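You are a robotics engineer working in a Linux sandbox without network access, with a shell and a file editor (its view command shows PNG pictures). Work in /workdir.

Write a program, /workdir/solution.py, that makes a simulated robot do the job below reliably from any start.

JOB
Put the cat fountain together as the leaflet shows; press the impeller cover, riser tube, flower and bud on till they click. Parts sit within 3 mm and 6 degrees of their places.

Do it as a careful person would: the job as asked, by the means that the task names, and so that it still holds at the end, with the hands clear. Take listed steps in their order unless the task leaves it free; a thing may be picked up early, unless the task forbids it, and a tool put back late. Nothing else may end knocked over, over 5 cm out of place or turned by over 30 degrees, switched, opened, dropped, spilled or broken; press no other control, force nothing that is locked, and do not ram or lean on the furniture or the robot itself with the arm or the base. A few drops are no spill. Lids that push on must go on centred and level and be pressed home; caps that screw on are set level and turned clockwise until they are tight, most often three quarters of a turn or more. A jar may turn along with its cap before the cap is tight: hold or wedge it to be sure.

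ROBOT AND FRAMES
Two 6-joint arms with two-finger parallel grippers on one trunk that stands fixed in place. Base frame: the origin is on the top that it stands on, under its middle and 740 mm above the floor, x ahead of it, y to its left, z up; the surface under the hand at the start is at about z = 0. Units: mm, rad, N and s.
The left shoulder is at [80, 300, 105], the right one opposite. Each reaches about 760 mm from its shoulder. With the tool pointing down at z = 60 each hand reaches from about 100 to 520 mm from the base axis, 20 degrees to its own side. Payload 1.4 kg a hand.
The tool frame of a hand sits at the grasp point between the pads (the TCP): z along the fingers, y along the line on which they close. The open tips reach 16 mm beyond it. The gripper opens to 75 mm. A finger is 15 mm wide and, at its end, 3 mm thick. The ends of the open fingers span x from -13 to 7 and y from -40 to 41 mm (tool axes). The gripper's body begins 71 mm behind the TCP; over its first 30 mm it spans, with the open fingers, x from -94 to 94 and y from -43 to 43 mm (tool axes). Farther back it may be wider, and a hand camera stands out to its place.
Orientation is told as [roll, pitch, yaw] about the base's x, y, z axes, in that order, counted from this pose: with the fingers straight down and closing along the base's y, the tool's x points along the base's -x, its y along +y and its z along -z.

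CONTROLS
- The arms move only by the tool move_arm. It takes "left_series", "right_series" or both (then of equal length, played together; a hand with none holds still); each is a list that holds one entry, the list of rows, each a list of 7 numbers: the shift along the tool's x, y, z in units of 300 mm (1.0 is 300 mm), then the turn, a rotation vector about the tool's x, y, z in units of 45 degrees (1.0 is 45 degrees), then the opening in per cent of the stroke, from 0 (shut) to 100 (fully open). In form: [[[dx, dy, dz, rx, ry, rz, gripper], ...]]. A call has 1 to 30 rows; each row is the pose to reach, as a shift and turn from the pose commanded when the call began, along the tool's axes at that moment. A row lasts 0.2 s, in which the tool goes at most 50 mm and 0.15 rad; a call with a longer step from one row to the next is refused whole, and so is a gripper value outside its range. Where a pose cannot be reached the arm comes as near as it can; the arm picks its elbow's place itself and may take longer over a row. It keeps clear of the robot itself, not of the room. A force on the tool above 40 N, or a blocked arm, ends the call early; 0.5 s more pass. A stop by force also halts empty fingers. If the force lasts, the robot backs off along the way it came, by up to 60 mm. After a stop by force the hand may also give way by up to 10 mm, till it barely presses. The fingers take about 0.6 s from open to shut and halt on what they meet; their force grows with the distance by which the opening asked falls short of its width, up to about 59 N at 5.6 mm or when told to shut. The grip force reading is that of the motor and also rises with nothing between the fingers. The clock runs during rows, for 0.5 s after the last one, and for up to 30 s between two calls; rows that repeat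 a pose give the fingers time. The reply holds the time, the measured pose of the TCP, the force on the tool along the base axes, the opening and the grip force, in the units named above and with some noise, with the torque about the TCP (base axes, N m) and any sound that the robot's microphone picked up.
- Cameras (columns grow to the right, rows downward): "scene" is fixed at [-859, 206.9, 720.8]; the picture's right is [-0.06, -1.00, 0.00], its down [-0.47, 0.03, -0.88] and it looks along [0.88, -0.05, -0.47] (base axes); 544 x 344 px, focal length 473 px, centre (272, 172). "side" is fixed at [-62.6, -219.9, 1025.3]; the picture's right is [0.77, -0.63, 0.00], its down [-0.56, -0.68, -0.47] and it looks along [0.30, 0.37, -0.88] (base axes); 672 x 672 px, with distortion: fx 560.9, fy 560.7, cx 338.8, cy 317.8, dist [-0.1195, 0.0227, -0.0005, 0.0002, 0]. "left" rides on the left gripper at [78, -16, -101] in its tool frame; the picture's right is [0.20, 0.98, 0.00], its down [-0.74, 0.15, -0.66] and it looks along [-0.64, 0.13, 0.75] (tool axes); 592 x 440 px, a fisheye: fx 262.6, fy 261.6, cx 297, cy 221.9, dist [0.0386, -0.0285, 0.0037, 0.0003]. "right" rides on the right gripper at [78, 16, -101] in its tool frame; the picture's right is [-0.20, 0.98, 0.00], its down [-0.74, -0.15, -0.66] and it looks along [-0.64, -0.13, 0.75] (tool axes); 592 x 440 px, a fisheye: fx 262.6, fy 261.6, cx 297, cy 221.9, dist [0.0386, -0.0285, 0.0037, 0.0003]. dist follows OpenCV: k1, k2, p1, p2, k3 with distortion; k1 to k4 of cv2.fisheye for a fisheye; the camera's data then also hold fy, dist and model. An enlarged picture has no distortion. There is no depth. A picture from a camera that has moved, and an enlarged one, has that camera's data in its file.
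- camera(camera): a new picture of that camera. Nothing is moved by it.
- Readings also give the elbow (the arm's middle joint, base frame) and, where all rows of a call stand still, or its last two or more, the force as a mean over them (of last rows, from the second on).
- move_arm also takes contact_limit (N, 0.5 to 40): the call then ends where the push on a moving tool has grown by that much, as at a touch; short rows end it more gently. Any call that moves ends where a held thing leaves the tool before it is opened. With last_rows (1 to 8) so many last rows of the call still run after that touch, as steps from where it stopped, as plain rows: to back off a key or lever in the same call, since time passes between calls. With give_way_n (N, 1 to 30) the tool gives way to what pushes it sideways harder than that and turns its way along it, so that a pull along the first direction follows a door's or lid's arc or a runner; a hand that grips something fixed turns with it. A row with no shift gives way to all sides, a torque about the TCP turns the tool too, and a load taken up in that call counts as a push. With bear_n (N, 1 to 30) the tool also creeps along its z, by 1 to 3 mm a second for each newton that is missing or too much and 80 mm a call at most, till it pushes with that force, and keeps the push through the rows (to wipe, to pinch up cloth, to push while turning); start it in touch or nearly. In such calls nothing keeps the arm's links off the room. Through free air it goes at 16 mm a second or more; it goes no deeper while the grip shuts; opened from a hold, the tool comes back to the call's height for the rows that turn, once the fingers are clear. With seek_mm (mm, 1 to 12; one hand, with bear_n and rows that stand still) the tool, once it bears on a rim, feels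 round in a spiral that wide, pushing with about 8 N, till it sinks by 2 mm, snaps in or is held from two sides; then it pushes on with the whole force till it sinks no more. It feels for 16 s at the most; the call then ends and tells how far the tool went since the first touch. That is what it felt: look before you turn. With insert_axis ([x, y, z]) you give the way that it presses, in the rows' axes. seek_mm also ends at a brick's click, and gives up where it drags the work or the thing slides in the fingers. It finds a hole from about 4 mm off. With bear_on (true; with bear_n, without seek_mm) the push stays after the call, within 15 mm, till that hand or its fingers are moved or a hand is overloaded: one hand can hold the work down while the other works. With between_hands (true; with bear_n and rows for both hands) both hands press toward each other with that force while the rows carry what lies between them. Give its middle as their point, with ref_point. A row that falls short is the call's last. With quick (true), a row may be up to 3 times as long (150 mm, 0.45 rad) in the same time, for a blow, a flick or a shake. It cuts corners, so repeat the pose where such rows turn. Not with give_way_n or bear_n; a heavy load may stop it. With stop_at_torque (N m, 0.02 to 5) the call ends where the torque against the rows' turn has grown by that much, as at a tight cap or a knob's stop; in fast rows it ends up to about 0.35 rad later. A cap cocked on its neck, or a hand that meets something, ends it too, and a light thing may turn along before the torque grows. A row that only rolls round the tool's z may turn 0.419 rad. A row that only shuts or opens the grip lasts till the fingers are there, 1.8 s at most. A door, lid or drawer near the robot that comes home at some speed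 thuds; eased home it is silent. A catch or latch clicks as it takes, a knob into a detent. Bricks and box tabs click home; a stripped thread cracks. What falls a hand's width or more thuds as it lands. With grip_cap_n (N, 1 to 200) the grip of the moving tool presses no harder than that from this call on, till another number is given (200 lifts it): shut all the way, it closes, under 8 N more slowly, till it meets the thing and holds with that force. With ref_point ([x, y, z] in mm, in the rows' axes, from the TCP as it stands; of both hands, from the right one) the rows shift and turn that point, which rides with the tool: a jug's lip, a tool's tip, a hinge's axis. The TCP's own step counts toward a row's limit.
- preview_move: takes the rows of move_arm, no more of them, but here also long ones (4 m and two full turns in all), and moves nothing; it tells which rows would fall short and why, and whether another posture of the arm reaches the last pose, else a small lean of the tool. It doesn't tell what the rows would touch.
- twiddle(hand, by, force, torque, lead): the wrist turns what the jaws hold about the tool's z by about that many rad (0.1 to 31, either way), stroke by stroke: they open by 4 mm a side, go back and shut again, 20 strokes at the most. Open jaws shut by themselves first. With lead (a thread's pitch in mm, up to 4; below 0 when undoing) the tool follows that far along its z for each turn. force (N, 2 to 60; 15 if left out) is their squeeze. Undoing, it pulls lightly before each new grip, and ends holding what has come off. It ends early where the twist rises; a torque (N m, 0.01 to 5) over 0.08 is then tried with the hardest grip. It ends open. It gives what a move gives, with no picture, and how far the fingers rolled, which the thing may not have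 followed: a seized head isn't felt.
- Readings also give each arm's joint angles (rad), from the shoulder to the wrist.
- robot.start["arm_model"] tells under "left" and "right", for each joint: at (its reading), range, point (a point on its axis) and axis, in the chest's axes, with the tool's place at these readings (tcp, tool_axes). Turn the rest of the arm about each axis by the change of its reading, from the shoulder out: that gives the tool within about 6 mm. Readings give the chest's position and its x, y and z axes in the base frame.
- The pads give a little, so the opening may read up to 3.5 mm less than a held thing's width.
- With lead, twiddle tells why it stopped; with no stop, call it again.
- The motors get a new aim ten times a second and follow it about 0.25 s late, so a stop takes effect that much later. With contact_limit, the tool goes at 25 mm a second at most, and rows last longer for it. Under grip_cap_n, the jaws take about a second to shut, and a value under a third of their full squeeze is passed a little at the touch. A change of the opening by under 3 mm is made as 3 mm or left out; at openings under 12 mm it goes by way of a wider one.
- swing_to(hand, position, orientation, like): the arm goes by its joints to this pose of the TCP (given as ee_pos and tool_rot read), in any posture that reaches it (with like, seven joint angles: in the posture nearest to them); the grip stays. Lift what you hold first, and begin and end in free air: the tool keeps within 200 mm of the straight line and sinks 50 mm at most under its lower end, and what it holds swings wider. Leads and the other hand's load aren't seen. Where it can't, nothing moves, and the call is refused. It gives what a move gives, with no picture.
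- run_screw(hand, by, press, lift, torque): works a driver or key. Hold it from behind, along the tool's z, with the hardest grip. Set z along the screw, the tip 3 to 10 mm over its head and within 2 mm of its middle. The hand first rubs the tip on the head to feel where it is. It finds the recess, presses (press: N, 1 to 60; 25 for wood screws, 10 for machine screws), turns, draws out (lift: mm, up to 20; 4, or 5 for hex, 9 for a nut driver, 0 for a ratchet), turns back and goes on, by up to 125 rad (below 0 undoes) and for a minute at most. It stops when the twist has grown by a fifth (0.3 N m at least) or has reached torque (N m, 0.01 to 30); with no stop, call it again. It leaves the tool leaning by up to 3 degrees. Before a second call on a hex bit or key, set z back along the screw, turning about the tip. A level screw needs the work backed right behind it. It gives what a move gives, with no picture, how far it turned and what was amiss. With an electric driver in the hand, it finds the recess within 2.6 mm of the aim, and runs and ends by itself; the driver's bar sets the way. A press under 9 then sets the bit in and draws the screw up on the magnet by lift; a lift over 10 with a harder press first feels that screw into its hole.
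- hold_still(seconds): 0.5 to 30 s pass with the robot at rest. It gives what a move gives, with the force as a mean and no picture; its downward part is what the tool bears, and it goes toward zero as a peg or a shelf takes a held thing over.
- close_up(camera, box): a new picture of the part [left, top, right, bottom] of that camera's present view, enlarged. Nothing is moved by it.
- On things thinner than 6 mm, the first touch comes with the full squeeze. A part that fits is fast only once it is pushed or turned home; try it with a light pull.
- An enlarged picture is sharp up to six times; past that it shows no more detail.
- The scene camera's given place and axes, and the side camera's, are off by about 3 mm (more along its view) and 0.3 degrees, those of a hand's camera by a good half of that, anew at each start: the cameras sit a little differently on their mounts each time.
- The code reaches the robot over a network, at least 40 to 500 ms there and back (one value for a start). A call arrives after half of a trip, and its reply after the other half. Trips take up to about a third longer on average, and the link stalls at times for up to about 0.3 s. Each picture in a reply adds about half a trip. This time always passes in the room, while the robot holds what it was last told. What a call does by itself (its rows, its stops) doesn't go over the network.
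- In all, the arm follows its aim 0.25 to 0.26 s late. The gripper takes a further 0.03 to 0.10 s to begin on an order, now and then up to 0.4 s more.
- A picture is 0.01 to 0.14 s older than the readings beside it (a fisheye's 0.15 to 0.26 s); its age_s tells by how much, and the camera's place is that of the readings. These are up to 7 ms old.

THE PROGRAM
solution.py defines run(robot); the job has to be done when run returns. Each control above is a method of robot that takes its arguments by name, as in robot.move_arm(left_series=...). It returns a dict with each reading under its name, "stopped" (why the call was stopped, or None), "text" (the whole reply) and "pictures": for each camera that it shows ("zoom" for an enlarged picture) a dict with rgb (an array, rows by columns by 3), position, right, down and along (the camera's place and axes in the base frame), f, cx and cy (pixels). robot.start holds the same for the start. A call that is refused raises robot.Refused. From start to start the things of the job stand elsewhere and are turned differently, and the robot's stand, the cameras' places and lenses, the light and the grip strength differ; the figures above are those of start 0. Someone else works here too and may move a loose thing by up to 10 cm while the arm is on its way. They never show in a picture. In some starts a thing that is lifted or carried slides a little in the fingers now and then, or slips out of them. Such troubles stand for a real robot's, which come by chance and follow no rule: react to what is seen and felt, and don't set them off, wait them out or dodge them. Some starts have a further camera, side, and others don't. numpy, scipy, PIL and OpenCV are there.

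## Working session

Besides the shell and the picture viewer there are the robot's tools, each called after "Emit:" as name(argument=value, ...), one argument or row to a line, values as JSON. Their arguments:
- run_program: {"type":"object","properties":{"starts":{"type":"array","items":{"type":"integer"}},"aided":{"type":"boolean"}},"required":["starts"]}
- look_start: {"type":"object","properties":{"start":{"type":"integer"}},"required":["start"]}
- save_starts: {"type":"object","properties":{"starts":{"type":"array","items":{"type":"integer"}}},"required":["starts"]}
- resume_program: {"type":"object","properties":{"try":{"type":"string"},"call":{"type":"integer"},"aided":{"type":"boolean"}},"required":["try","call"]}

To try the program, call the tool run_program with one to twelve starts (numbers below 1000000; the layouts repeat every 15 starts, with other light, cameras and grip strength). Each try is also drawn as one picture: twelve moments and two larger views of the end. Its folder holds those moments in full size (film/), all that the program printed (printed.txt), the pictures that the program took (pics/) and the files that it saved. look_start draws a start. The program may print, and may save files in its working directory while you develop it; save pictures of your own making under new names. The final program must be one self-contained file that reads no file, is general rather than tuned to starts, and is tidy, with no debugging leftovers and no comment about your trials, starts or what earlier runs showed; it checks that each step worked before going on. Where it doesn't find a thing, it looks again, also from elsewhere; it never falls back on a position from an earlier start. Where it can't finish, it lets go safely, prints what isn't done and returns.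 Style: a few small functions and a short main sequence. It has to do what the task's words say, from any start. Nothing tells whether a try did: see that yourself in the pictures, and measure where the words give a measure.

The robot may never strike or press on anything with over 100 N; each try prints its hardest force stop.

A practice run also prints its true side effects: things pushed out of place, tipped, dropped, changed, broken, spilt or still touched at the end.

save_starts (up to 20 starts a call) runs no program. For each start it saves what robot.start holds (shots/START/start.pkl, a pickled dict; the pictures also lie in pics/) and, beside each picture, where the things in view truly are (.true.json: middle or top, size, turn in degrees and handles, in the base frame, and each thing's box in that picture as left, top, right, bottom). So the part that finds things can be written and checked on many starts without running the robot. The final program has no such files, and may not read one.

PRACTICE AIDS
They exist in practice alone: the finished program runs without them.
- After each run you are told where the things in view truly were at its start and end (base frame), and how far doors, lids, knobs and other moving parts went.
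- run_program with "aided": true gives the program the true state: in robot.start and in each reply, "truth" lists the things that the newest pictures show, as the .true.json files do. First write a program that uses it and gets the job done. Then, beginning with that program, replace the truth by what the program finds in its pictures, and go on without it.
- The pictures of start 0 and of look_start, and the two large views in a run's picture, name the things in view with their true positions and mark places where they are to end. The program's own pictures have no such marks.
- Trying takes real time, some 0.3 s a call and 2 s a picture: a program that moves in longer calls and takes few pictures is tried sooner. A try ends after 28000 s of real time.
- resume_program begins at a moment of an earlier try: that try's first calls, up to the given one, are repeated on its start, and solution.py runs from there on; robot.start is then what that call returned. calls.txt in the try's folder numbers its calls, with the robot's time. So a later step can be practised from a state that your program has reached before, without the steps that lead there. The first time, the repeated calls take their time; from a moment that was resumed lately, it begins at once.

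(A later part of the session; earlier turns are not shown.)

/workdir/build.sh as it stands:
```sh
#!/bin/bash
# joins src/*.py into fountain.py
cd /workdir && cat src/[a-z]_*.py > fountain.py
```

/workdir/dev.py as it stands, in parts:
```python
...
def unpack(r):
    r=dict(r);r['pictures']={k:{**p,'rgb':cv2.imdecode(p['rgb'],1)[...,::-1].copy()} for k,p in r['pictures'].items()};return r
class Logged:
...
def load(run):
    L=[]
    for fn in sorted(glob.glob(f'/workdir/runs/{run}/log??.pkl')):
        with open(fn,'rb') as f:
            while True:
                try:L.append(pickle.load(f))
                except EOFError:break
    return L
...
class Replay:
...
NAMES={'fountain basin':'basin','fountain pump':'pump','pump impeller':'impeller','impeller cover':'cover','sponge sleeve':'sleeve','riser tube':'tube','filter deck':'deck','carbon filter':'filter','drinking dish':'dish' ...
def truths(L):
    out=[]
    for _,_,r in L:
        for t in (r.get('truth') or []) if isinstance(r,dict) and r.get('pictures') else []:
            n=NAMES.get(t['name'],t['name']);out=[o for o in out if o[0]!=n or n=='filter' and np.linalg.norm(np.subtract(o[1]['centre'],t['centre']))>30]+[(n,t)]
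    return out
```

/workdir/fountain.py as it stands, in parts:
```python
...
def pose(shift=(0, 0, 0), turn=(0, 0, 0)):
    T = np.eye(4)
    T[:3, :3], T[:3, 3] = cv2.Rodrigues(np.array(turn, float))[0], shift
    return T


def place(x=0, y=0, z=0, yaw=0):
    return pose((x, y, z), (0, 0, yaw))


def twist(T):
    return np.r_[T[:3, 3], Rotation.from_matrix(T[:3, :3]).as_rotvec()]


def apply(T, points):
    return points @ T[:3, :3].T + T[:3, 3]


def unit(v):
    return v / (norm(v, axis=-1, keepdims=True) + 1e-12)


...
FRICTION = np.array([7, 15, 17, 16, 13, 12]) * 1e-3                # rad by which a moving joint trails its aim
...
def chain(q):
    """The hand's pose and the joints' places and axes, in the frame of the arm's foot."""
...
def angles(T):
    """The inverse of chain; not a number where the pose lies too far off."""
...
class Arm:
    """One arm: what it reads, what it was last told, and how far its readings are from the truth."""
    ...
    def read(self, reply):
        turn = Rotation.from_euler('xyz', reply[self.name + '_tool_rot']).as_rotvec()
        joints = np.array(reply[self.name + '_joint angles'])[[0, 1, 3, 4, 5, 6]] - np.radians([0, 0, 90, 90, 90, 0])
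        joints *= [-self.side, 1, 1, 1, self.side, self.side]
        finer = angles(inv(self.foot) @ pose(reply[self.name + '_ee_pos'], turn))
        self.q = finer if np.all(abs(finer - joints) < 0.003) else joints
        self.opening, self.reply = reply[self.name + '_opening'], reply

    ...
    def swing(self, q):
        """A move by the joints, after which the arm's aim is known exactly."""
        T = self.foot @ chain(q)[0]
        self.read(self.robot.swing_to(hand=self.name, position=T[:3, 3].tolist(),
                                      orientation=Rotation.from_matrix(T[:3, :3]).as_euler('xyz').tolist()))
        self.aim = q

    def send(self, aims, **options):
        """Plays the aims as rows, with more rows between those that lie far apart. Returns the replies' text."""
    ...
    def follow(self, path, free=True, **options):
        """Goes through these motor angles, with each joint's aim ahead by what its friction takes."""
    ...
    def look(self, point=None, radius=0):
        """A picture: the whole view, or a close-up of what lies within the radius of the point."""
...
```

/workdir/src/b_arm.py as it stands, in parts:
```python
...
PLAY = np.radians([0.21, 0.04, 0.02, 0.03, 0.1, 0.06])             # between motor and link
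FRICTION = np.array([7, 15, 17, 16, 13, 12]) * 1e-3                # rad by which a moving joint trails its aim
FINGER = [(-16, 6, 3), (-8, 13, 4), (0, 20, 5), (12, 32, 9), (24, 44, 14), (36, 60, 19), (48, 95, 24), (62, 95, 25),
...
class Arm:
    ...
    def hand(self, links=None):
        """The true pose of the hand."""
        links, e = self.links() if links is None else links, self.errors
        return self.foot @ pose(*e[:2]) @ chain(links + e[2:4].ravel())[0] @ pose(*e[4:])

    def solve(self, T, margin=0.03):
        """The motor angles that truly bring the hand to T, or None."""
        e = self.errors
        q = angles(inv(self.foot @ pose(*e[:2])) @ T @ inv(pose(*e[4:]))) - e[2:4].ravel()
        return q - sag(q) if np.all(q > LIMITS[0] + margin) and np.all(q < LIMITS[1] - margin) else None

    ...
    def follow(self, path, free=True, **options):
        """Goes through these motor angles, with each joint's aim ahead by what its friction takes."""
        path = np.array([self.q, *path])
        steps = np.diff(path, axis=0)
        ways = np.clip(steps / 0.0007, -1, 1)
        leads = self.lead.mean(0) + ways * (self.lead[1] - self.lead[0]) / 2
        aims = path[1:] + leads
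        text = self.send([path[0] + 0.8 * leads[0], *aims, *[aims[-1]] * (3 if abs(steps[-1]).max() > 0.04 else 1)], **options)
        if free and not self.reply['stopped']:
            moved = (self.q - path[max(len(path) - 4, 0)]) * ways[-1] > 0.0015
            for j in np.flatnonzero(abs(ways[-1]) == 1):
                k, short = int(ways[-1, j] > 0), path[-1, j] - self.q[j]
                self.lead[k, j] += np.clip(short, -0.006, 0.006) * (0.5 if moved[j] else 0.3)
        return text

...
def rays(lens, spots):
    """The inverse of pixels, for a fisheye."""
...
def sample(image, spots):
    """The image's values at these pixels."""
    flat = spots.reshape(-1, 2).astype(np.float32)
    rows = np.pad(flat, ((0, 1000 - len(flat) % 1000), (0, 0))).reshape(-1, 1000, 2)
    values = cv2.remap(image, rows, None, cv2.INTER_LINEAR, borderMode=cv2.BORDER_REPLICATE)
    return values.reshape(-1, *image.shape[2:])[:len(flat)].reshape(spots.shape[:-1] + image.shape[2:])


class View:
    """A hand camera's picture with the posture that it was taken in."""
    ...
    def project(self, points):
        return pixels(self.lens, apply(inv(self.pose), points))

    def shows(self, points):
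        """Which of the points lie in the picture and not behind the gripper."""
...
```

View /workdir/v/a.png

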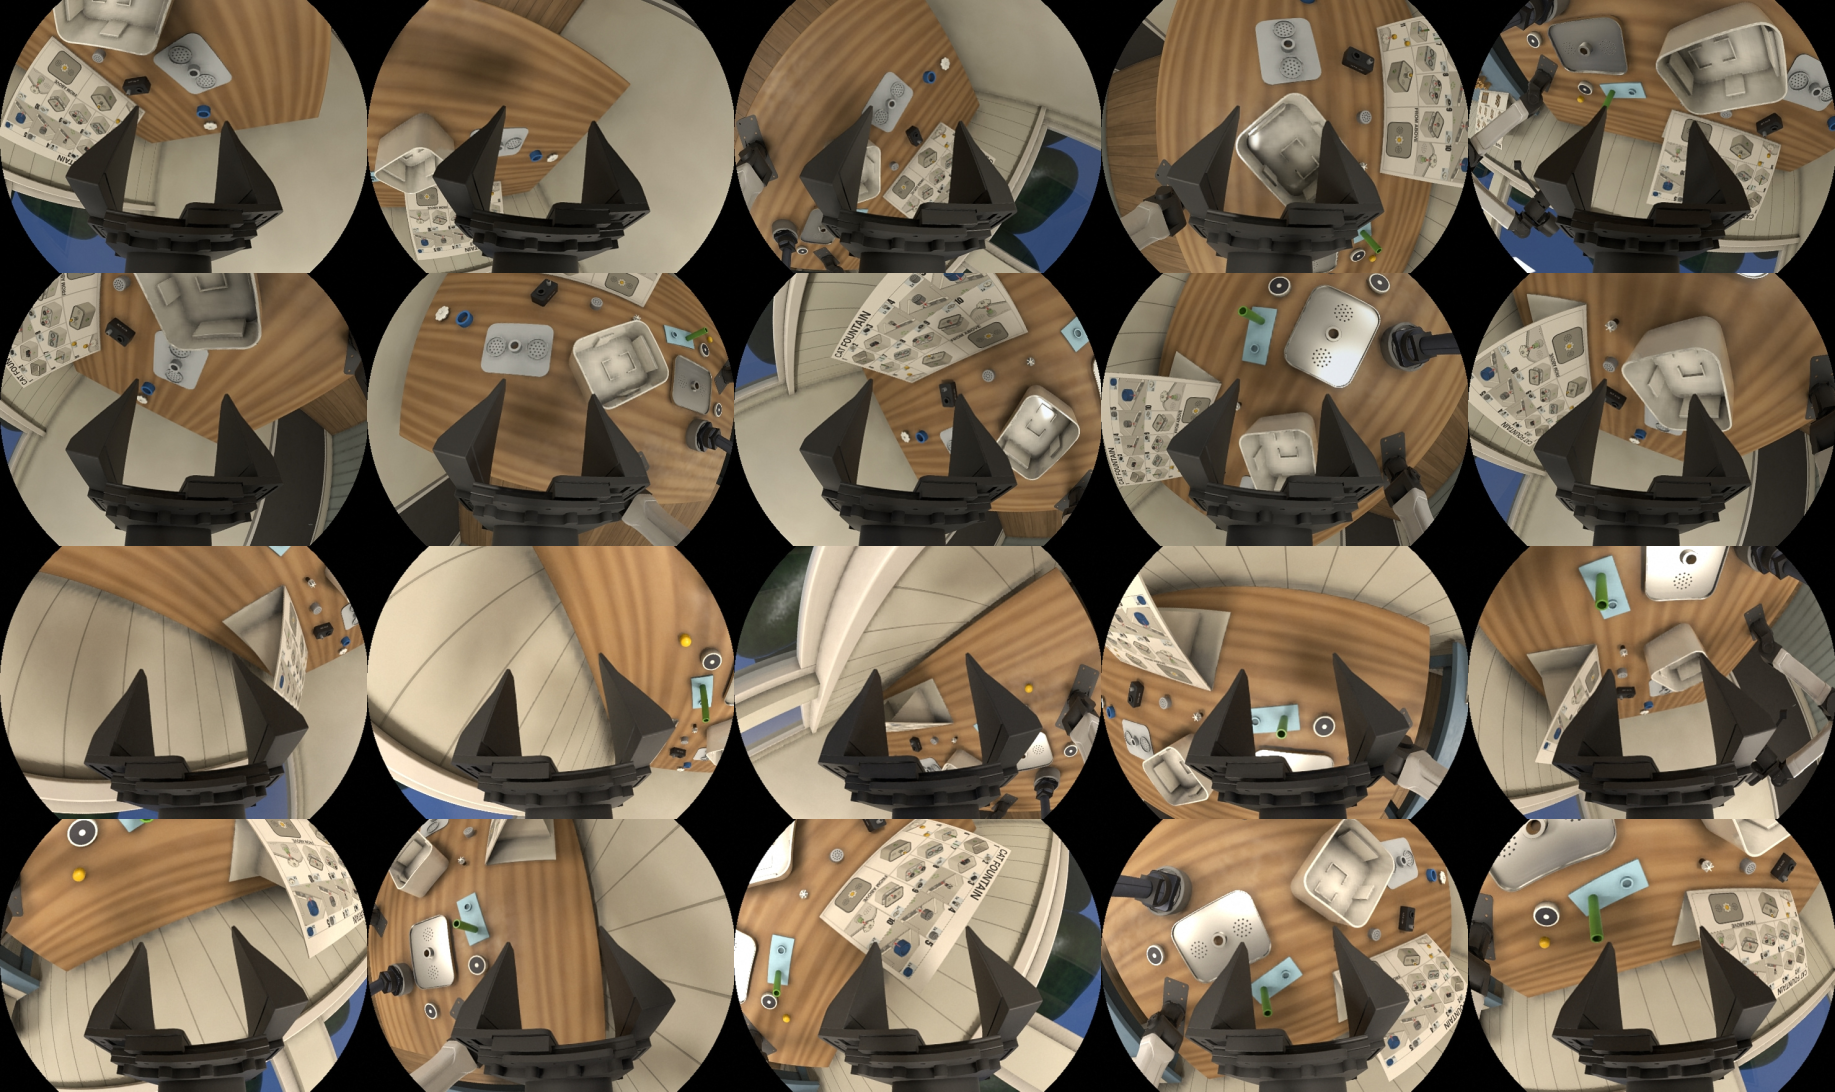

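```bash
cd /workdir && cat > t1.py <<'E'
from fountain import *
import dev,glob,os
rows=[]
for run in sorted(glob.glob('runs/011_*')):
    R=dev.Replay(os.path.basename(run));A={n:Arm(R,n) for n in('left','right')};cmd={};out={n:[] for n in A}
    for n,kw,r in R.L[1:]:
        if n=='swing_to': h=kw['hand'];cmd[h]=pose(kw['position'],Rotation.from_euler('xyz',kw['orientation']).as_rotvec())
        elif n=='move_arm':
            h='left' if 'left_series' in kw else 'right';v=np.array(kw[h+'_series'][0][-1][:6])*[-300,300,-300,-np.pi/4,np.pi/4,-np.pi/4];cmd[h]=cmd[h]@pose(v[:3],v[3:])
        else: continue
        a=A[h];a.read(r);T,P,X=chain(a.q);J=np.vstack([np.cross(X,T[:3,3]-P[:6]).T/1000,X.T]);tau=-J.T@np.r_[r[h+'_ft_force'],r[h+'_torque']]
        out[h].append((angles(inv(a.foot)@cmd[h])-a.q,tau,J))
    rows+=out.values()
E=np.array([[o[0] for o in r] for r in rows]);T=np.array([[o[1] for o in r] for r in rows]);J=np.array([[o[2] for o in r] for r in rows])
k=np.nanmean(T*T,(0,1))/np.nanmean(E*T,(0,1));print(k,T.std((0,1)))
D=np.einsum('abij,abj->abi',J,E-T/k)*1000
print(np.nanstd(D,0));print(D[0]);print(D[5])
E
python3 t1.py
```

```text
[ 111.89 -154.81  111.64 -179.57 -233.13   44.  ] [0.55 0.78 1.66 1.1  0.27 0.21]
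[[ 1.    0.64  0.99  2.79  6.52  2.25]
 [ 2.29  2.59  1.62 11.35  9.96  5.  ]
 [ 2.57  2.85  1.51  9.65  9.91  7.36]
 [ 1.12  3.39  1.02 24.25  2.72  5.24]
 [ 0.68  1.76  0.95  9.13  2.47  6.58]
 [ 1.    1.97  1.49 17.23  3.24  6.55]
 [ 1.14  0.98  2.73 18.23  7.91  8.08]
 [ 0.48  2.13  0.81  2.33  2.37 20.82]
 [ 0.92  1.68  1.13 22.83  3.95 14.91]
 [ 1.67  2.02  2.9  15.36  7.56 11.2 ]
 [ 1.52  1.14  1.4  27.09  2.84  3.55]
 [ 1.21  3.2   0.99 37.62  3.48  7.28]
 [ 1.4   1.54  1.31  7.81  3.51  8.23]]
[[  2.4   -0.35   6.2    1.63 -24.97  -0.81]
 [ -3.61   2.7   -0.93  13.25  13.69   6.54]
 [  3.87  -2.71  -0.88  -5.94  -9.09  -2.79]
 [  0.1    2.02   3.53  20.43  -9.72  -4.17]
 [ -2.03   0.05  -2.09   7.03  12.54   6.43]
 [  2.71  -1.51  -2.49  19.35  -5.71  -2.34]
 [ -2.95  -0.52   0.62 -11.3   16.04   7.15]
 [  2.76   2.64   4.03   3.   -27.79  20.89]
 [ -2.75  -0.91   3.28 -22.99   3.71  19.38]
 [  1.92   3.11  -5.26  14.6    5.35   8.93]
 [ -0.94  -1.19   7.44 -28.96  -9.93  -2.65]
 [ -0.27   2.27  -9.21  42.09  12.42  -4.99]
 [ -5.03  -1.36  -0.68  -5.08  18.69  -6.77]]
[[  1.59   0.7    5.1   -0.08 -23.87   0.69]
 [  2.65  -4.43  -0.35 -14.54  -4.28  -7.12]
 [  0.06   2.07  -2.48  13.26  10.51   7.25]
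 [ -0.95  -4.32   3.86 -25.38  -4.54   5.66]
 [ -1.76   0.19  -0.68  -7.38   8.92  -4.35]
 [  2.21   2.76  -3.47 -26.8   -2.02   9.14]
 [  0.17   1.38  -0.19   6.57  14.45  -9.51]
 [  1.87  -2.1    4.37  -2.08 -26.58 -19.87]
 [ -1.28   0.89   4.61  16.43  -3.03 -18.47]
 [  0.17  -4.46  -7.08 -21.23  17.12  -9.61]
 [ -4.56   0.09   7.8   26.36  -3.17   3.76]
 [  0.33   0.05  -5.62 -27.54   2.56  10.79]
 [ -3.45   0.49  -1.42   7.71  11.68   7.82]]
```

```bash
cd /workdir && cat > solution.py <<'E'
import sys
sys.path.insert(0,'/workdir')
from fountain import *
import dev
def run(robot):
    sys.stdout=open('out.txt','w',buffering=1)
    robot=dev.Logged(robot);a=Arm(robot,'left')
    a.swing(a.q+[0,-.15,-.05,0,0,0]);q=np.array([-.3,-.1,-.1,-.3,0.1,.2]);rng=np.random.default_rng(0)
    def probe(tag):
        o=[]
        for s in(1,-1):
            a.send([q+s*.06]*2+list(np.linspace(q+s*.06,q,10))+[q]*2);o.append(a.q-q)
        print(tag,'mid',(o[0]+o[1])*500,'half',(o[0]-o[1])*500)
    a.swing(q);probe('swing');probe('again');probe('again')
    for k in range(5):
        a.send([q+rng.uniform(-1,1,6)*[.4,.15,.1,.1,.3,1.5]]);a.send([q]);probe('moved')
    for k in range(3):a.swing(q);probe('swing')
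    for k in range(5):
        a.send([q+(-1)**i*x for i,x in enumerate(np.linspace(.035,.004,14)[:,None]*FRICTION/.016) for _ in range(2)]+[q]*2);print('degauss',(a.q-q)*1000)
        a.send([q+rng.uniform(-1,1,6)*.04])
    print(a.reply['text'])
E
```

```text
(no output)
```

Emit:
run_program(
  starts=[41],
)

```text
start 41: the program ran to its end; ended at 166 s after 52 calls; force stops 0; side effects: none; picture: runs/012_start41/film.png
truly, at the start (base frame, mm): fountain basin middle [272.0, 82.0, 48.0], turned 179.0 degrees; fountain pump middle [428.0, 240.0, 22.0], turned -107.0 degrees; pump impeller middle [487.0, -265.0, 14.0], turned -75.0 degrees; sponge sleeve middle [192.0, 523.0, 12.0], turned 99.0 degrees; filter deck middle [244.0, 308.0, 11.0], turned 28.0 degrees; carbon filter middle [487.0, 57.0, 8.0], turned 153.0 degrees; carbon filter middle [523.0, -128.0, 8.0], turned -50.0 degrees; drinking dish middle [259.0, -157.0, 13.0], turned -108.0 degrees; impeller cover middle [460.0, 367.0, 11.0], turned 124.0 degrees; riser tube middle [423.0, -133.0, 53.0], turned -91.0 degrees; flower spout middle [459.0, 490.0, 15.0], turned -113.0 degrees; flower bud middle [472.0, -334.0, 9.0], turned -21.0 degrees; drying stand middle [424.0, -101.0, 12.0], turned -91.0 degrees; leaflet middle [631.0, 330.0, 133.0], turned -97.0 degrees
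truly, at the end (base frame, mm): fountain basin middle [272.0, 82.0, 48.0], turned 179.0 degrees; fountain pump middle [428.0, 240.0, 22.0], turned -107.0 degrees; pump impeller middle [487.0, -265.0, 14.0], turned -75.0 degrees; sponge sleeve middle [192.0, 523.0, 12.0], turned 99.0 degrees; filter deck middle [244.0, 308.0, 11.0], turned 28.0 degrees; carbon filter middle [487.0, 57.0, 8.0], turned 153.0 degrees; carbon filter middle [523.0, -128.0, 8.0], turned -50.0 degrees; drinking dish middle [259.0, -157.0, 13.0], turned -108.0 degrees; impeller cover middle [460.0, 367.0, 11.0], turned 124.0 degrees; riser tube middle [423.0, -133.0, 53.0], turned -91.0 degrees; flower spout middle [459.0, 490.0, 15.0], turned -113.0 degrees; flower bud middle [472.0, -334.0, 9.0], turned -21.0 degrees; drying stand middle [424.0, -101.0, 12.0], turned -91.0 degrees; leaflet middle [631.0, 330.0, 133.0], turned -97.0 degrees
```

```bash
cd /workdir && cat runs/012*/out.txt
```

```text
swing mid [-1.99  7.15 -6.87  4.46 -0.02  3.22] half [ 5.13 15.45 11.87 19.5  10.9  10.74]
again mid [-3.19 -0.32  1.91 -0.15 -1.2   0.47] half [ 2.13 11.51 11.91 15.48 12.62 10.69]
again mid [ 0.75  2.84 -0.88  3.1  -1.38 -1.72] half [ 3.11 12.72 16.16 14.84 13.77 11.16]
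moved mid [-1.7   5.63 -2.36  2.32  1.85  1.28] half [ 5.52 10.76 17.74 14.67 10.55  8.2 ]
moved mid [-2.55  6.87  0.45  1.8   1.43  5.06] half [ 5.22  8.9  24.35 11.85 12.15  9.6 ]
moved mid [-2.83  2.58  2.17  3.18 -0.05  1.5 ] half [ 4.17 15.58 13.97 16.98 14.75 13.5 ]
moved mid [ 0.16  0.96  6.39 -3.15 -0.35 -1.34] half [ 3.11 11.31 19.19 14.14 13.1   9.53]
moved mid [-4.07  3.26  2.91  1.02 -0.39  2.67] half [ 5.56 11.45 16.23 16.25  9.27  9.14]
swing mid [-0.34  3.23  2.99  2.51 -0.5   0.49] half [ 3.76  6.83 16.84 15.98 11.12  9.31]
swing mid [ 0.63  1.1  -1.89  1.27 -3.43 -3.01] half [ 4.95 13.29 15.26 14.16  9.04 10.33]
swing mid [-0.02  1.6  -0.39 -0.9  -1.44 -0.78] half [ 8.58 12.   12.97 17.47  9.75  7.19]
degauss [ 2.55  3.42  2.38 -1.22 -2.62 -2.03]
degauss [-1.49  6.11 -1.2   2.14 -0.56 -0.86]
degauss [-5.29  1.25  6.23  0.89  1.04  2.62]
degauss [1.65 1.23 1.36 0.86 2.07 2.13]
degauss [-1.61  5.51 -2.17  7.07  0.86 -0.39]
time_s: 166.2
left_ee_pos: [344.0, 217.6, 246.4]
left_tool_rot: [-0.005, -0.515, -0.103]
left_ft_force: [2.1, -0.6, 0.3]
left_torque: [-0.01, -0.1, 0.08]
left_opening: 75.0
left_grasp_force: 0.1
left_joint angles: [0.309, -0.113, 0.0, 1.471, 1.278, 1.665, 0.18]
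left_elbow: [51.0, 303.1, 367.0]
right_ee_pos: [397.7, -293.9, 124.3]
right_tool_rot: [0.01, 0.011, -0.004]
right_ft_force: [0.5, -0.2, 0.1]
right_torque: [0.01, -0.01, -0.01]
right_opening: 75.0
right_grasp_force: 0.0
right_joint angles: [0.01, 0.442, 0.0, 1.288, 1.422, 1.56, 0.014]
right_elbow: [192.8, -297.9, 344.1]
left joints allow a turn about the tool's z of: [2.269, -1.92]
chest position: [-0.0, -0.0, 105.0]
chest axes: [[1.0, 0.0, 0.0], [0.0, 1.0, 0.0], [0.0, 0.0, 1.0]]
```

```bash
cd /workdir && sed -i 's/^FRICTION = np.array(\[7, 15, 17, 16, 13, 12\])/FRICTION = np.array([6, 12, 16, 14, 13, 11])/; s/(0.5 if moved\[j\] else 0.3)/(0.25 if moved[j] else 0.3)/' src/b_arm.py && cat > src/c_parts.py <<'E'
# ---------------------------------------------------------------- the parts

def slab(length, width, corner, low, high, wall=0, x=0, y=0):
    """An upright prism with rounded corners, hollow if it has a wall. One without height is a marking."""
    return [(x, y, length / 2 - corner, width / 2 - corner, corner, low, high, wall or 1000)]


def disc(radius, low, high, inner=0, x=0, y=0):
    return slab(2 * radius, 2 * radius, radius, low, high, inner and radius - inner, x, y)


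def circle_of(count, distance, radius, low, high, x=0):
    return [disc(radius, low, high, 0, x + distance * np.cos(a), distance * np.sin(a))[0]
            for a in np.arange(count) * 2 * np.pi / count]


SHAPES = {
    'basin': slab(190, 150, 28, 0, 96, 3.5) + slab(183, 143, 24.5, 0, 3.5) + slab(80, 48, 1, 3.5, 11, 2, x=-18),
    'pump': slab(74, 42, 5, 0, 30) + disc(11.7, 30, 35, 7.3, x=-18) + disc(6, 30, 42, x=18) + disc(4, 42, 44, x=18),
    'impeller': disc(6, 0, 16) + disc(9, 16, 18) + disc(2, 18, 28),
    'cover': disc(16, 0, 21),
    'sleeve': disc(23.5, 0, 24, 16.7),
    'tube': disc(9, 0, 94, 6.5),
    'deck': slab(179, 139, 22, 0, 3) + disc(15.5, 3, 22, 10.3) + disc(27.5, 3, 8, 26, x=54) + disc(27.5, 3, 8, 26, x=-54),
    'filter': disc(24.5, 0, 16) + disc(21, 16, 16) + disc(5.2, 16, 16),
    'dish': slab(194, 154, 30, 0, 10, 3) + slab(188, 148, 27, 0, 5) + disc(15.7, 5, 25, 10.3),
    'flower': disc(13, 0, 14.5) + disc(20, 14.5, 18.5) + circle_of(8, 19, 8, 14.5, 18.5) + disc(5.8, 18.5, 27) + disc(4, 27, 29),
    'bud': disc(11.5, 0, 12) + disc(6, 12, 18),
    'stand': slab(130, 60, 2, 0, 6) + disc(6, 6, 24, x=32) + disc(6, 6, 24, x=-32),
}


def outline(shape):
    """Points on a shape's edges, with the edge's direction and, on upright edges, the way that the side faces."""
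    found = []
    for x, y, a, b, r, low, high, wall in shape:
        for radius in [r] if wall == 1000 else [r, r - wall]:
            count = 4 * int(np.clip(abs(radius), 1, 10))
            for k in range(count):
                out, then = (np.array([np.cos(t), np.sin(t), 0]) for t in (k + np.array([0.5, 1.5])) * 2 * np.pi / count)
                centre, run = [x, y, 0] + np.sign(out) * [a, b, 0], (np.sign(then) - np.sign(out)) * [a, b, 0]
                rim = [(centre + radius * out, out)]
                rim += [(centre + radius * unit(out + then) + s * run, unit(out + then))
                        for s in np.linspace(0.05, 0.95, int(1.6 * norm(run) ** 0.5))]
                found += [(p + [0, 0, z], [-n[1], n[0], 0], [0, 0, 0]) for p, n in rim for z in {low, high}]
        for t in np.arange(0.065, 2 * np.pi, np.pi / 24):
            out = np.array([np.cos(t), np.sin(t), 0])
            found += [([x, y, z] + np.sign(out) * [a, b, 0] + r * out, [0, 0, 1], out)
                      for z in np.linspace(low, high, int(1.6 * (high - low) ** 0.5))[1:-1]]
    return np.array(found, float).transpose(1, 0, 2)


class Part:
    """A thing in the room: its shape and where it is."""

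    def __init__(self, kind, T, shape=None):
        self.kind, self.pose, self.shape = kind, T, np.array(shape or SHAPES[kind], float)
        self.outline = outline(self.shape)
        self.height = self.shape[:, 6].max()
        self.radius = norm(self.outline[0] - [0, 0, self.height / 2], axis=1).max()

    def middle(self):
        return apply(self.pose, np.array([0, 0, self.height / 2]))

    def distance(self, points):
        """How far the points lie outside the part."""
        px, py, pz = np.moveaxis(apply(inv(self.pose), points), -1, 0)[..., None]
        x, y, a, b, r, low, high, wall = self.shape[self.shape[:, 6] > self.shape[:, 5]].T
        u, v = abs(px - x) - a, abs(py - y) - b
        side = np.hypot(np.maximum(u, 0), np.maximum(v, 0)) + np.minimum(np.maximum(u, v), 0) - r
        u, v = np.maximum(side, -side - wall), np.maximum(low - pz, pz - high)
        return (np.hypot(np.maximum(u, 0), np.maximum(v, 0)) + np.minimum(np.maximum(u, v), 0)).min(-1)


def distance(parts, points, most=60):
    """How far each point lies from the nearest of the parts."""
    least = np.full(points.shape[:-1], float(most))
    for part in parts:
        near = norm(points - part.middle(), axis=-1) < part.radius + most
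        if near.any():
            least[near] = np.minimum(least[near], part.distance(points[near]))
    return least


def in_sight(parts, points, eye):
    """Which of the points no part hides from the eye."""
    gone, free = np.full(len(points), 0.7), np.ones(len(points), bool)
    way, length = unit(eye - points), norm(eye - points, axis=1)
    for _ in range(40):
        on = np.flatnonzero(free & (gone < length))
        if not len(on):
            break
        gap = distance(parts, points[on] + way[on] * gone[on, None])
        free[on], gone[on] = gap > -0.08, gone[on] + np.maximum(gap, 1 + 0.04 * gone[on])
    return free


E
cat > src/d_see.py <<'E'
# ---------------------------------------------------------------- measuring

def edges_in(view, part, parts):
    """The part's edge points that the view shows, and their directions, in the part's frame."""
    points, along, facing = part.outline
    sight = unit(apply(inv(part.pose), view.pose[:3, 3])[:2] - points[:, :2])
    keep = np.flatnonzero(abs((facing[:, :2] * sight).sum(1)) < 0.066)
    keep = keep[view.shows(apply(part.pose, points[keep]))]
    keep = keep[in_sight(parts, apply(part.pose, points[keep]), view.pose[:3, 3])]
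    return points[keep], along[keep]


def trace(view, part, parts, reach):
    """Seeks up to reach mm across each of the part's edges for the four strongest steps in colour.

    Returns how each edge point moves with the part's pose, the steps' offsets (mm) and weights, and a pixel's size.
    """
    points, along = edges_in(view, part, parts)
    spots = view.project(apply(part.pose, points))
    along = unit(view.project(apply(part.pose, points + 0.01 * along)) - spots)
    across = along[:, ::-1] * [1, -1]
    slope = np.stack([((view.project(apply(part.pose, points + 0.01 * e)) - spots) * across).sum(1) for e in np.eye(3)], 1)
    pixel, slope = 0.01 / norm(slope, axis=1), unit(slope)
    step = np.maximum(reach / 30 / pixel, 0.4)[:, None]
    image = cv2.GaussianBlur(np.sqrt(view.rgb.astype(np.float32) + 8), (0, 0), 0.6 * max(np.median([*step.flat, 1]), 1.2))
    line = spots[:, None] + (step * np.arange(-32, 33))[..., None] * across[:, None]
    colour = sum(sample(image, line + k * (np.maximum(step, 1) * along)[:, None]) for k in (-1.5, 0, 1.5)) / 3
    change = norm(colour[:, 2:] - colour[:, :-2], axis=2)
    before, here, after = change[:, :-2], change[:, 1:-1], change[:, 2:]
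    offset = (np.arange(-30, 31) + 0.5 * (after - before) / np.maximum(2 * here - before - after, 1e-6)) * step
    weight = here ** 2 / (here ** 2 + 0.2 ** 2) * (here > before) * (here >= after) * (abs(offset) < reach / pixel[:, None] + 2)
    best = np.argsort(-weight, axis=1)[:, :4]
    return (np.c_[slope, np.cross(points, slope)], np.take_along_axis(offset, best, 1) * pixel[:, None],
            np.take_along_axis(weight, best, 1), pixel)


def fit(part, views, parts, spread, frame=None):
    """Moves the part till its edges lie on those in the views. Returns the share of them that is found there.

    spread tells how far it may be off: mm along and degrees about the axes of frame (its own, if none is given).
    """
    start, rng = part.pose, np.random.default_rng(0)
    F = np.eye(4) if frame is None else inv(start) @ frame
    basis = np.array([twist(F @ pose(*(1e-4 * e).reshape(2, 3)) @ inv(F)) * 1e4
                      for e in np.diag(np.r_[spread[:3], np.radians(spread[3:])])]).T
    doubt = max(max(spread[:3]), np.radians(max(spread[3:5])) * part.radius, 0.7)
    x, scatter, parts = np.zeros(6), np.eye(6), [part] + [p for p in parts if p is not part]
    for reach in (3 * doubt, doubt, 0.7):
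        slope, offset, weight, pixel = (np.concatenate(v) for v in zip(*(trace(v, part, parts, reach) for v in views)))
        if len(pixel) < 12:
            return 0
        slope = slope @ basis
        offset, width = offset + (slope @ x)[:, None], np.hypot(reach / 14, 0.6 * pixel)[:, None]

        def agreement(x, blur=1):
            return weight / (1 + ((offset - (x @ slope.T)[..., None]) / (2 * blur * width)) ** 2) ** 2

        tries = np.vstack([x, rng.multivariate_normal(x, scatter, 800 if reach > doubt else 150)])
        x = tries[np.argmax([agreement(t, 1.5).max(1).sum() - t @ t for t in tries])]
        for blur in (1.5, 1.5, 1.2, 1, 1, 1, 1, 1):
            share = agreement(x, blur)
            target, trust = offset[np.arange(len(share)), share.argmax(1)], share.max(1) / width[:, 0] ** 2 / 6
            scatter = inv(slope.T @ (trust[:, None] * slope) + np.eye(6))
            x = scatter @ slope.T @ (trust * target)
        part.pose = start @ pose(*(basis @ x).reshape(2, 3))
    return agreement(x, 1.5).max(1).mean()


def matches(views):
    """Features that two views share: the two views' numbers and the two rays, for each."""
    sift, features, found = cv2.SIFT_create(1200, contrastThreshold=0.02), [], []
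    for view in views:
        keys, codes = sift.detectAndCompute(cv2.cvtColor(view.rgb, cv2.COLOR_RGB2GRAY), None)
        ways = rays(view.lens, np.array([key.pt for key in keys]) - 0.25)
        keep = view.shows(apply(view.pose, ways))
        features.append((ways[keep], np.sqrt(codes / codes.sum(1, keepdims=True))[keep]))
    for (i, (u, a)), (j, (v, b)) in itertools.combinations(enumerate(features), 2):
        if min(len(u), len(v)) < 8:
            continue
        likeness = a @ b.T
        other, (second, first) = likeness.argmax(1), 1 - np.sort(likeness, 1)[:, -2:].T
        v = v[other]
        skew = np.cross(u @ views[i].pose[:3, :3].T, v @ views[j].pose[:3, :3].T) @ unit((views[i].pose - views[j].pose)[:3, 3])
        good = (first < 0.6 * second) & (likeness.argmax(0)[other] == np.arange(len(u))) & (abs(skew) < 0.2)
        found += [(i, j, p, q) for p, q in zip(u[good], v[good])]
    return [np.array(column) for column in zip(*found)]


def calibrate(arms, views):
    """Finds the arms' errors: those with which the rays to shared features meet."""
    i, j, u, v = matches(views)
    sizes = np.tile(np.repeat([12, 0.006, 0.04, 0.06, 3, 0.02], 3), 2)

    def misses(x):
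        arms[0].errors, arms[1].errors = (x * sizes).reshape(2, 6, 3)
        C = np.array([view.arm.hand(view.links) @ view.arm.mount for view in views])
        p, q, base = np.einsum('nab,nb->na', C[i, :3, :3], u), np.einsum('nab,nb->na', C[j, :3, :3], v), (C[i] - C[j])[:, :3, 3]
        return (np.cross(p, q) * base).sum(1) / np.hypot(norm(np.cross(base, p), axis=1), norm(np.cross(base, q), axis=1))

    x = np.zeros(36)
    for scale in np.r_[np.geomspace(0.08, 0.002, 22), [0.002] * 4]:
        miss = misses(x)
        slope = np.array([misses(x + 1e-4 * e) - miss for e in np.eye(36)]) * 1e4
        trust = 1 / (1 + (miss / scale) ** 2) ** 2 / (2 * scale) ** 2
        x -= np.linalg.solve(slope * trust @ slope.T + np.eye(36), slope @ (trust * miss) + x)
    return int((abs(misses(x)) < 0.003).sum())


E
cat > src/e_tmp.py <<'E'
SURVEY=[(0,-.1,-.2,-.15,0,0),(.6,-.47,.28,-.31,.1,-1.1),(.16,-.33,-.27,-.12,.17,-1.9),(-.76,-.2,.25,-.2,.67,-1.9),(-.6,-.2,0,-.15,-.3,-.3),(-.34,-.26,.07,-.23,.26,1.2),(.6,-.3,.2,-.2,-.6,1.85),(-.55,.5,-1.08,-.12,.21,1.9),(-.83,-.06,0,-.3,-.27,1.85),(-.89,-.03,.06,-.28,.37,1.6)]
PARK=(.1,-.4,.15,-.15,0,0)
E
./build.sh; cat >> dev.py <<'E'
def rebuild(run,upto=None):
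    """arms and all views of a logged run, without running the program"""
    import fountain as F
    R=Replay(run);A={n:F.Arm(R,n) for n in('left','right')};V=[]
    for k,(n,kw,r) in enumerate(R.L[:upto]):
        if k==0 or isinstance(r,str):continue
        if n=='swing_to': a=A[kw['hand']];a.aim=F.angles(F.inv(a.foot)@F.pose(kw['position'],F.Rotation.from_euler('xyz',kw['orientation']).as_rotvec()));a.read(r)
        elif n=='move_arm':
            a=A['left' if 'left_series' in kw else 'right'];v=np.array(kw[a.name+'_series'][0][-1][:6])*[-300,300,-300,-np.pi/4,np.pi/4,-np.pi/4];a.aim=F.angles(F.chain(a.aim)[0]@F.pose(v[:3],v[3:]));a.read(r)
            if r['stopped'] or not np.isfinite(a.aim).all():a.aim=a.q
        elif n in('camera','close_up') and kw['camera'] in A:
            V.append(F.View(A[kw['camera']],list(unpack(r)['pictures'].values())[0]));V[-1].n=k;V[-1].truth=r.get('truth')
    return R,list(A.values()),V
def tpose(t,z=None):
    import fountain as F
    return F.place(*t['centre'][:2],t['centre'][2]-t['size'][2]/2 if z is None else z,np.radians(t['yaw']))
def overlay(v,parts,scale=1,only=None,gamma=1):
    import fountain as F
    im=cv2.resize((255*(v.rgb[...,::-1]/255.)**gamma).astype(np.uint8),None,fx=scale,fy=scale,interpolation=cv2.INTER_CUBIC if scale>=1 else cv2.INTER_AREA)
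    for p in only or parts:
        for u in (v.project(F.apply(p.pose,F.edges_in(v,p,parts)[0]))+.5)*scale-.5: cv2.circle(im,tuple(np.int32(u*16)),14,(0,0,255),-1,cv2.LINE_AA,4)
    return im
E
cat > t2.py <<'E'
from fountain import *
import dev,glob,os,time,pickle
out={}
for run in sorted(glob.glob('runs/01[01]_*')):
    run=os.path.basename(run);R,A,V=dev.rebuild(run);t=time.time();n=calibrate(A,V);out[run]=[a.errors for a in A]
    print(run,n,'%.1fs'%(time.time()-t),*[(a.errors*[[1],[57.3],[57.3],[57.3],[1],[57.3]]).ravel().round(1) for a in A[:1]])
pickle.dump(out,open('cal.pkl','wb'))
E
OMP_NUM_THREADS=1 python3 t2.py
```

```text
010_start30 2441 4.1s [-0.5  1.3  0.1  0.   0.1  0.   0.2  0.3  0.1 -0.3 -0.6 -0.8 -1.   1.6 -0.6  0.1  0.1  0.1]
011_start31 4329 4.5s [ 1.3 -0.2  1.5  0.1  0.2  0.   0.1  0.5 -0.2  2.   0.1 -1.8 -3.6  1.4  1.5  0.1  0.2 -0. ]
011_start32 3605 4.4s [ 0.2  2.2  0.1  0.1  0.1  0.   0.2  0.3 -0.2 -0.2 -1.1  1.  -0.6 -0.4 -1.7  0.1  0.1  0.1]
011_start33 4424 4.8s [-3.1  1.9  4.2 -0.1  0.  -0.  -0.8  1.1 -0.6  0.9  1.1  1.5 -0.6 -0.  -0.6 -0.1 -0.1  0.2]
011_start34 1681 4.2s [-4.4  5.   2.8  0.  -0.4 -0.  -0.3  0.6 -0.  -1.9 -0.   5.6 -1.3  0.3 -2.7  0.1 -0.1  0.7]
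011_start35 3922 4.7s [ 2.1 -0.1 -0.4 -0.1 -0.2 -0.  -0.2  1.2 -0.6  3.1  2.3 -1.3 -0.8  2.2 -2.1  0.   0.2  0.1]
011_start36 6346 5.2s [-6.   2.7  3.1  0.2  0.2 -0.  -1.4 -0.1 -0.4 -2.5  0.2  1.8 -1.2 -0.1  0.8 -0.2 -0.1  0.2]
011_start37 5035 4.8s [ 1.5 -0.7 -1.3 -0.   0.2  0.   0.4  0.7 -1.5  4.4 -0.3 -1.9 -1.6 -0.4 -0.1  0.1  0.1 -0.3]
011_start38 3329 4.6s [ 3.2  2.6 -1.7  0.2  0.3  0.   1.  -0.4  0.2  0.5 -0.5 -2.7 -5.6  0.9  5.3 -0.2  0.  -0.2]
011_start39 4485 4.7s [-2.4  2.4  0.4  0.2  0.2 -0.  -0.3  0.  -0.2 -2.5  0.9  2.9 -0.7  3.   2.1 -0.3  0.1  0.6]
011_start40 2457 4.1s [ 4.6  2.4 -0.3  0.2  0.   0.   1.3  0.2  0.5  2.2 -1.  -0.3 -0.3  1.3 -3.5  0.   0.3  0.1]
011_start43 3644 4.5s [ 2.4 -0.1 -2.4 -0.  -0.3  0.   0.2  0.3 -0.6 -0.1  1.6  0.3 -0.6 -1.   2.  -0.1  0.2 -0.1]
011_start44 4542 4.7s [ 2.9  3.  -0.6  0.2 -0.   0.   0.9 -0.1  0.4  2.  -1.1 -0.3  2.   2.6  2.3  0.   0.   0.3]
```

```bash
cd /workdir && cat > t3.py <<'E'
from fountain import *
import dev,glob,os,time,pickle
for run,E in pickle.load(open('cal.pkl','rb')).items():
    R,A,V=dev.rebuild(run);t=time.time()
    for a,e in zip(A,E):a.errors=e
    for v in V:v.pose=v.arm.hand(v.links)@v.arm.mount
    P=[Part(n,dev.tpose(t)) for n,t in sorted(dev.truths(R.L),key=lambda x:x[0]) if n in SHAPES];T=np.array([p.pose[:3,3] for p in P])
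    q=[fit(p,[v for v in V if v.shows(p.middle()[None])[0]],P,(4,4,3,0,0,3)) for p in P];X=np.array([p.pose[:3,3] for p in P]);w=np.ones(len(P))
    for it in range(5):
        a,b=np.average(T,0,w),np.average(X,0,w);r=Rotation.align_vectors(T-a,X-b,w)[0];e=r.apply(X-b)+a-T;w=1/(1+norm(e,axis=1)**2)
    if '30' in run:print([p.kind for p in P])
    print(run[4:],'%.0fs'%(time.time()-t),(a-b).round(1),r.as_rotvec(True),'xy',norm(e[:,:2],axis=1).round(1),'\n   z',e[:,2].round(1),'q',np.round(q,1))
E
OMP_NUM_THREADS=1 python3 t3.py
```

```text
['basin', 'bud', 'cover', 'deck', 'dish', 'filter', 'filter', 'flower', 'impeller', 'pump', 'sleeve', 'stand', 'tube']
start30 6s [ 1.6 -0.1  5.1] [ 0.07 -1.17  0.16] xy [1.1 0.5 0.2 1.3 0.5 0.8 1.8 1.5 1.4 1.2 2.8 1.1 0.8] 
   z [-0.3  0.7 -0.7  0.1  3.  -0.1 -0.6  1.4  1.1 -0.2 -0.4 -0.9 -0.2] q [0.7 0.7 0.8 0.8 0.7 0.8 0.8 0.6 0.7 0.7 0.8 0.7 0.8]
start31 5s [ 8.5 -0.9  3.8] [-0.29 -1.6  -0.04] xy [1.2 1.4 0.2 1.4 0.2 0.9 0.5 2.6 1.4 0.7 0.6 1.2 0.8] 
   z [ 0.1 -2.1 17.  -1.   0.8  0.5 -0.9  2.   1.9 -0.3 -0.6  0.   0.2] q [0.5 0.5 0.4 0.6 0.6 0.7 0.7 0.4 0.6 0.6 0.8 0.6 0.6]
start32 4s [-0.1  1.1  4.5] [ 0.15 -1.37  0.08] xy [1.  1.6 1.5 0.6 1.  1.5 1.9 2.1 1.9 0.8 1.7 0.5 1.3] 
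   z [ 0.6  1.4 -0.7  0.7  0.5 -1.  -0.5  3.6  1.7 -0.7 -1.5 -0.3 -1.8] q [0.6 0.6 0.8 0.7 0.6 0.7 0.7 0.5 0.6 0.6 0.7 0.7 0.6]
start33 6s [8.  0.9 1.4] [-0.09 -1.48  0.47] xy [0.7 2.2 1.2 1.1 0.8 1.6 1.9 0.3 0.2 0.8 1.7 0.5 0.7] 
   z [-0.8  2.2 -0.3  0.3  1.1  0.4  0.9  0.4  0.5 -0.7 -1.  -0.5 -1. ] q [0.6 0.6 0.8 0.7 0.6 0.7 0.7 0.5 0.7 0.7 0.8 0.6 0.7]
start34 5s [-2.4  5.6  5.4] [ 0.2  -1.17  0.84] xy [4.7 3.6 7.6 8.9 2.4 1.3 1.8 9.4 3.2 2.6 9.9 0.4 1.6] 
   z [-0.9 -0.4 -1.7  0.5  2.9  0.5  0.1  1.4 -0.8  0.4  3.8 -0.4 -0.2] q [0.6 0.6 0.8 0.7 0.7 0.8 0.8 0.5 0.7 0.7 0.8 0.7 0.7]
start35 5s [ 6.5 -4.7  5.9] [ 0.03 -1.78 -0.52] xy [ 2.2  1.1  1.7  2.5  3.2  1.3  1.9 13.2  2.5  2.7  3.   0.9  0.3] 
   z [-2.   0.8  0.1 -0.2  1.3  0.7 -1.1  2.6  0.3  1.3  0.2 -0.6 -0.2] q [0.6 0.6 0.8 0.6 0.6 0.7 0.8 0.4 0.7 0.7 0.5 0.6 0.7]
start36 6s [1.1 7.1 0.3] [ 0.16 -0.84  1.41] xy [1.4 0.7 0.4 0.7 0.3 0.5 0.3 0.9 0.2 1.3 0.5 0.9 0.7] 
   z [-1.5  0.6 -0.3 -0.1  2.9 -1.6  0.2  0.5  1.4  0.2 -0.2 -0.6 -0.3] q [0.6 0.6 0.8 0.7 0.6 0.8 0.7 0.5 0.7 0.7 0.8 0.6 0.7]
start37 5s [12.5 -1.9  0.2] [ 0.05 -1.18 -0.04] xy [0.7 1.3 1.2 0.3 1.2 4.3 1.  0.7 0.7 0.8 0.2 0.9 1.9] 
   z [-1.5 -1.5 -0.6  0.5  0.6  3.1  0.4 -0.1  2.4  0.4 -0.3 -1.   0.4] q [0.6 0.6 0.8 0.7 0.6 0.7 0.7 0.5 0.7 0.7 0.8 0.6 0.7]
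start38 7s [-0.4 -9.7  7.4] [-0.43 -0.62 -0.68] xy [0.8 1.1 0.7 1.4 3.5 4.9 5.8 2.  0.3 8.8 2.2 1.4 3.1] 
   z [ 0.2  0.4 -1.8 -0.1  2.9  0.3  0.8  0.2  0.6  4.1 -1.4 -1.8 -0. ] q [0.6 0.6 0.8 0.7 0.6 0.7 0.7 0.5 0.7 0.5 0.7 0.6 0.7]
start39 6s [-5.8  0.2  3.3] [-0.1  -0.84  0.13] xy [0.3 4.5 0.3 0.8 0.5 1.1 2.7 0.8 0.4 0.4 1.1 0.9 0.3] 
   z [ 0.  -1.1 -1.1  0.2  3.2  0.3 -0.6  0.7  0.5  0.  -0.9 -1.4  0. ] q [0.7 0.6 0.8 0.7 0.7 0.8 0.8 0.5 0.8 0.6 0.8 0.6 0.7]
start40 6s [ 2.1 -0.4  4.6] [-1.11 -1.41 -0.73] xy [ 3.5  0.5  6.2  3.7  1.7  0.6  0.8 12.   4.4  1.4  5.8  2.1  2.6] 
   z [-3.3 -0.1 -3.9 -4.4  1.6 -0.2  0.6 11.4  0.7  0.4  1.8 -1.6 -0.7] q [0.6 0.6 0.7 0.5 0.6 0.7 0.7 0.4 0.7 0.4 0.4 0.6 0.6]
start43 5s [-4.1 -6.   2.4] [-0.05 -0.24 -0.64] xy [0.4 1.  0.1 0.9 0.6 0.4 0.7 0.8 0.8 1.8 1.9 1.  1.1] 
   z [-0.9  0.4 -0.7  0.3  4.4  0.5 -0.3  1.   1.2  1.1 -1.1 -2.3 -1.4] q [0.6 0.6 0.8 0.7 0.7 0.7 0.7 0.5 0.7 0.7 0.8 0.6 0.6]
start44 7s [10.  -5.8  1.3] [-0.27 -1.06 -0.63] xy [1.  1.8 0.1 0.4 0.6 0.9 0.7 1.2 0.7 0.5 0.4 1.  1.1] 
   z [-0.2 -0.7 -0.5  0.   1.6 -0.5 -0.   0.7  0.6  0.1 -0.4 -0.3  0.5] q [0.6 0.6 0.7 0.6 0.6 0.7 0.7 0.5 0.7 0.6 0.7 0.6 0.6]
```

```bash
cd /workdir && cat > solution.py <<'E'
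import sys
sys.path.insert(0,'/workdir')
from fountain import *
import dev
def run(robot):
    sys.stdout=open('out.txt','w',buffering=1)
    robot=dev.Logged(robot);arms=[Arm(robot,n) for n in('left','right')];V=[]
    for a in arms:
        a.mirror=np.array([a.side,1,1,1,a.side,a.side]);a.swing(a.q+[0,-.15,-.05,0,0,0]);a.follow([PARK*a.mirror])
    for a in arms:
        for q in SURVEY: a.follow([q*a.mirror]);V.append(a.look())
        a.follow([PARK*a.mirror])
    calibrate(arms,V)
    P=[Part(dev.NAMES[n],dev.tpose(t)) for n,ts in robot.truth.items() for t in ts if n!='leaflet']
    for a in arms:
        for p in sorted(P,key=lambda p:p.pose[1,3]):
            if p.pose[1,3]*a.side<0:continue
            d=p.pose[:2,3]-a.foot[:2,3];az=np.arctan2(d[1],d[0])
            for roll,tilt,off in((0,0,70),(1.3,.25,-40),(-1.3,.4,-130)):
                best=None
                for back in range(0,200,20):
                    for lean in(0,.1,.2,.3):
                        T=place(*p.pose[:2,3],140,az)@pose((-back,0,0),(0,-lean,0))@place(yaw=roll)@pose((off,0,0),(0,-tilt,0));T[2,3]=140;q=a.solve(T,.06)
                        if best is None and q is not None and T[0,3]<440:best=q
                if best is None:continue
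                a.follow([best]);a.look(p.middle(),p.radius+12);print(robot.n,p.kind)
        a.follow([PARK*a.mirror])
E
```

```text
(no output)
```

Emit:
run_program(
  starts=[42],
  aided=true,
)

```text
start 42: the program ran to its end; ended at 243 s after 118 calls; force stops 0; side effects: none; picture: runs/013_start42/film.png
truly, at the start (base frame, mm): fountain basin middle [245.0, 77.0, 48.0], turned -82.0 degrees; fountain pump middle [402.0, 139.0, 22.0], turned -170.0 degrees; pump impeller middle [410.0, -300.0, 14.0], turned -119.0 degrees; sponge sleeve middle [500.0, 409.0, 12.0], turned -25.0 degrees; filter deck middle [228.0, 346.0, 11.0], turned -82.0 degrees; carbon filter middle [422.0, -440.0, 8.0], turned 4.0 degrees; carbon filter middle [505.0, -228.0, 8.0], turned 75.0 degrees; drinking dish middle [245.0, -156.0, 13.0], turned -101.0 degrees; impeller cover middle [458.0, 522.0, 11.0], turned 170.0 degrees; riser tube middle [384.0, -177.0, 53.0], turned -109.0 degrees; flower spout middle [432.0, 318.0, 15.0], turned -74.0 degrees; flower bud middle [138.0, -364.0, 9.0], turned -7.0 degrees; drying stand middle [395.0, -147.0, 12.0], turned -109.0 degrees; leaflet middle [600.0, 40.0, 133.0], turned -99.0 degrees
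truly, at the end (base frame, mm): fountain basin middle [258.0, 134.0, 48.0], turned -82.0 degrees; fountain pump middle [402.0, 139.0, 22.0], turned -170.0 degrees; pump impeller middle [410.0, -300.0, 14.0], turned -119.0 degrees; sponge sleeve middle [500.0, 409.0, 12.0], turned -25.0 degrees; filter deck middle [228.0, 346.0, 11.0], turned -82.0 degrees; carbon filter middle [422.0, -440.0, 8.0], turned 4.0 degrees; carbon filter middle [505.0, -228.0, 8.0], turned 75.0 degrees; drinking dish middle [245.0, -156.0, 13.0], turned -101.0 degrees; impeller cover middle [458.0, 522.0, 11.0], turned 170.0 degrees; riser tube middle [384.0, -177.0, 53.0], turned -109.0 degrees; flower spout middle [432.0, 318.0, 15.0], turned -74.0 degrees; flower bud middle [138.0, -364.0, 9.0], turned -7.0 degrees; drying stand middle [395.0, -147.0, 12.0], turned -109.0 degrees
```

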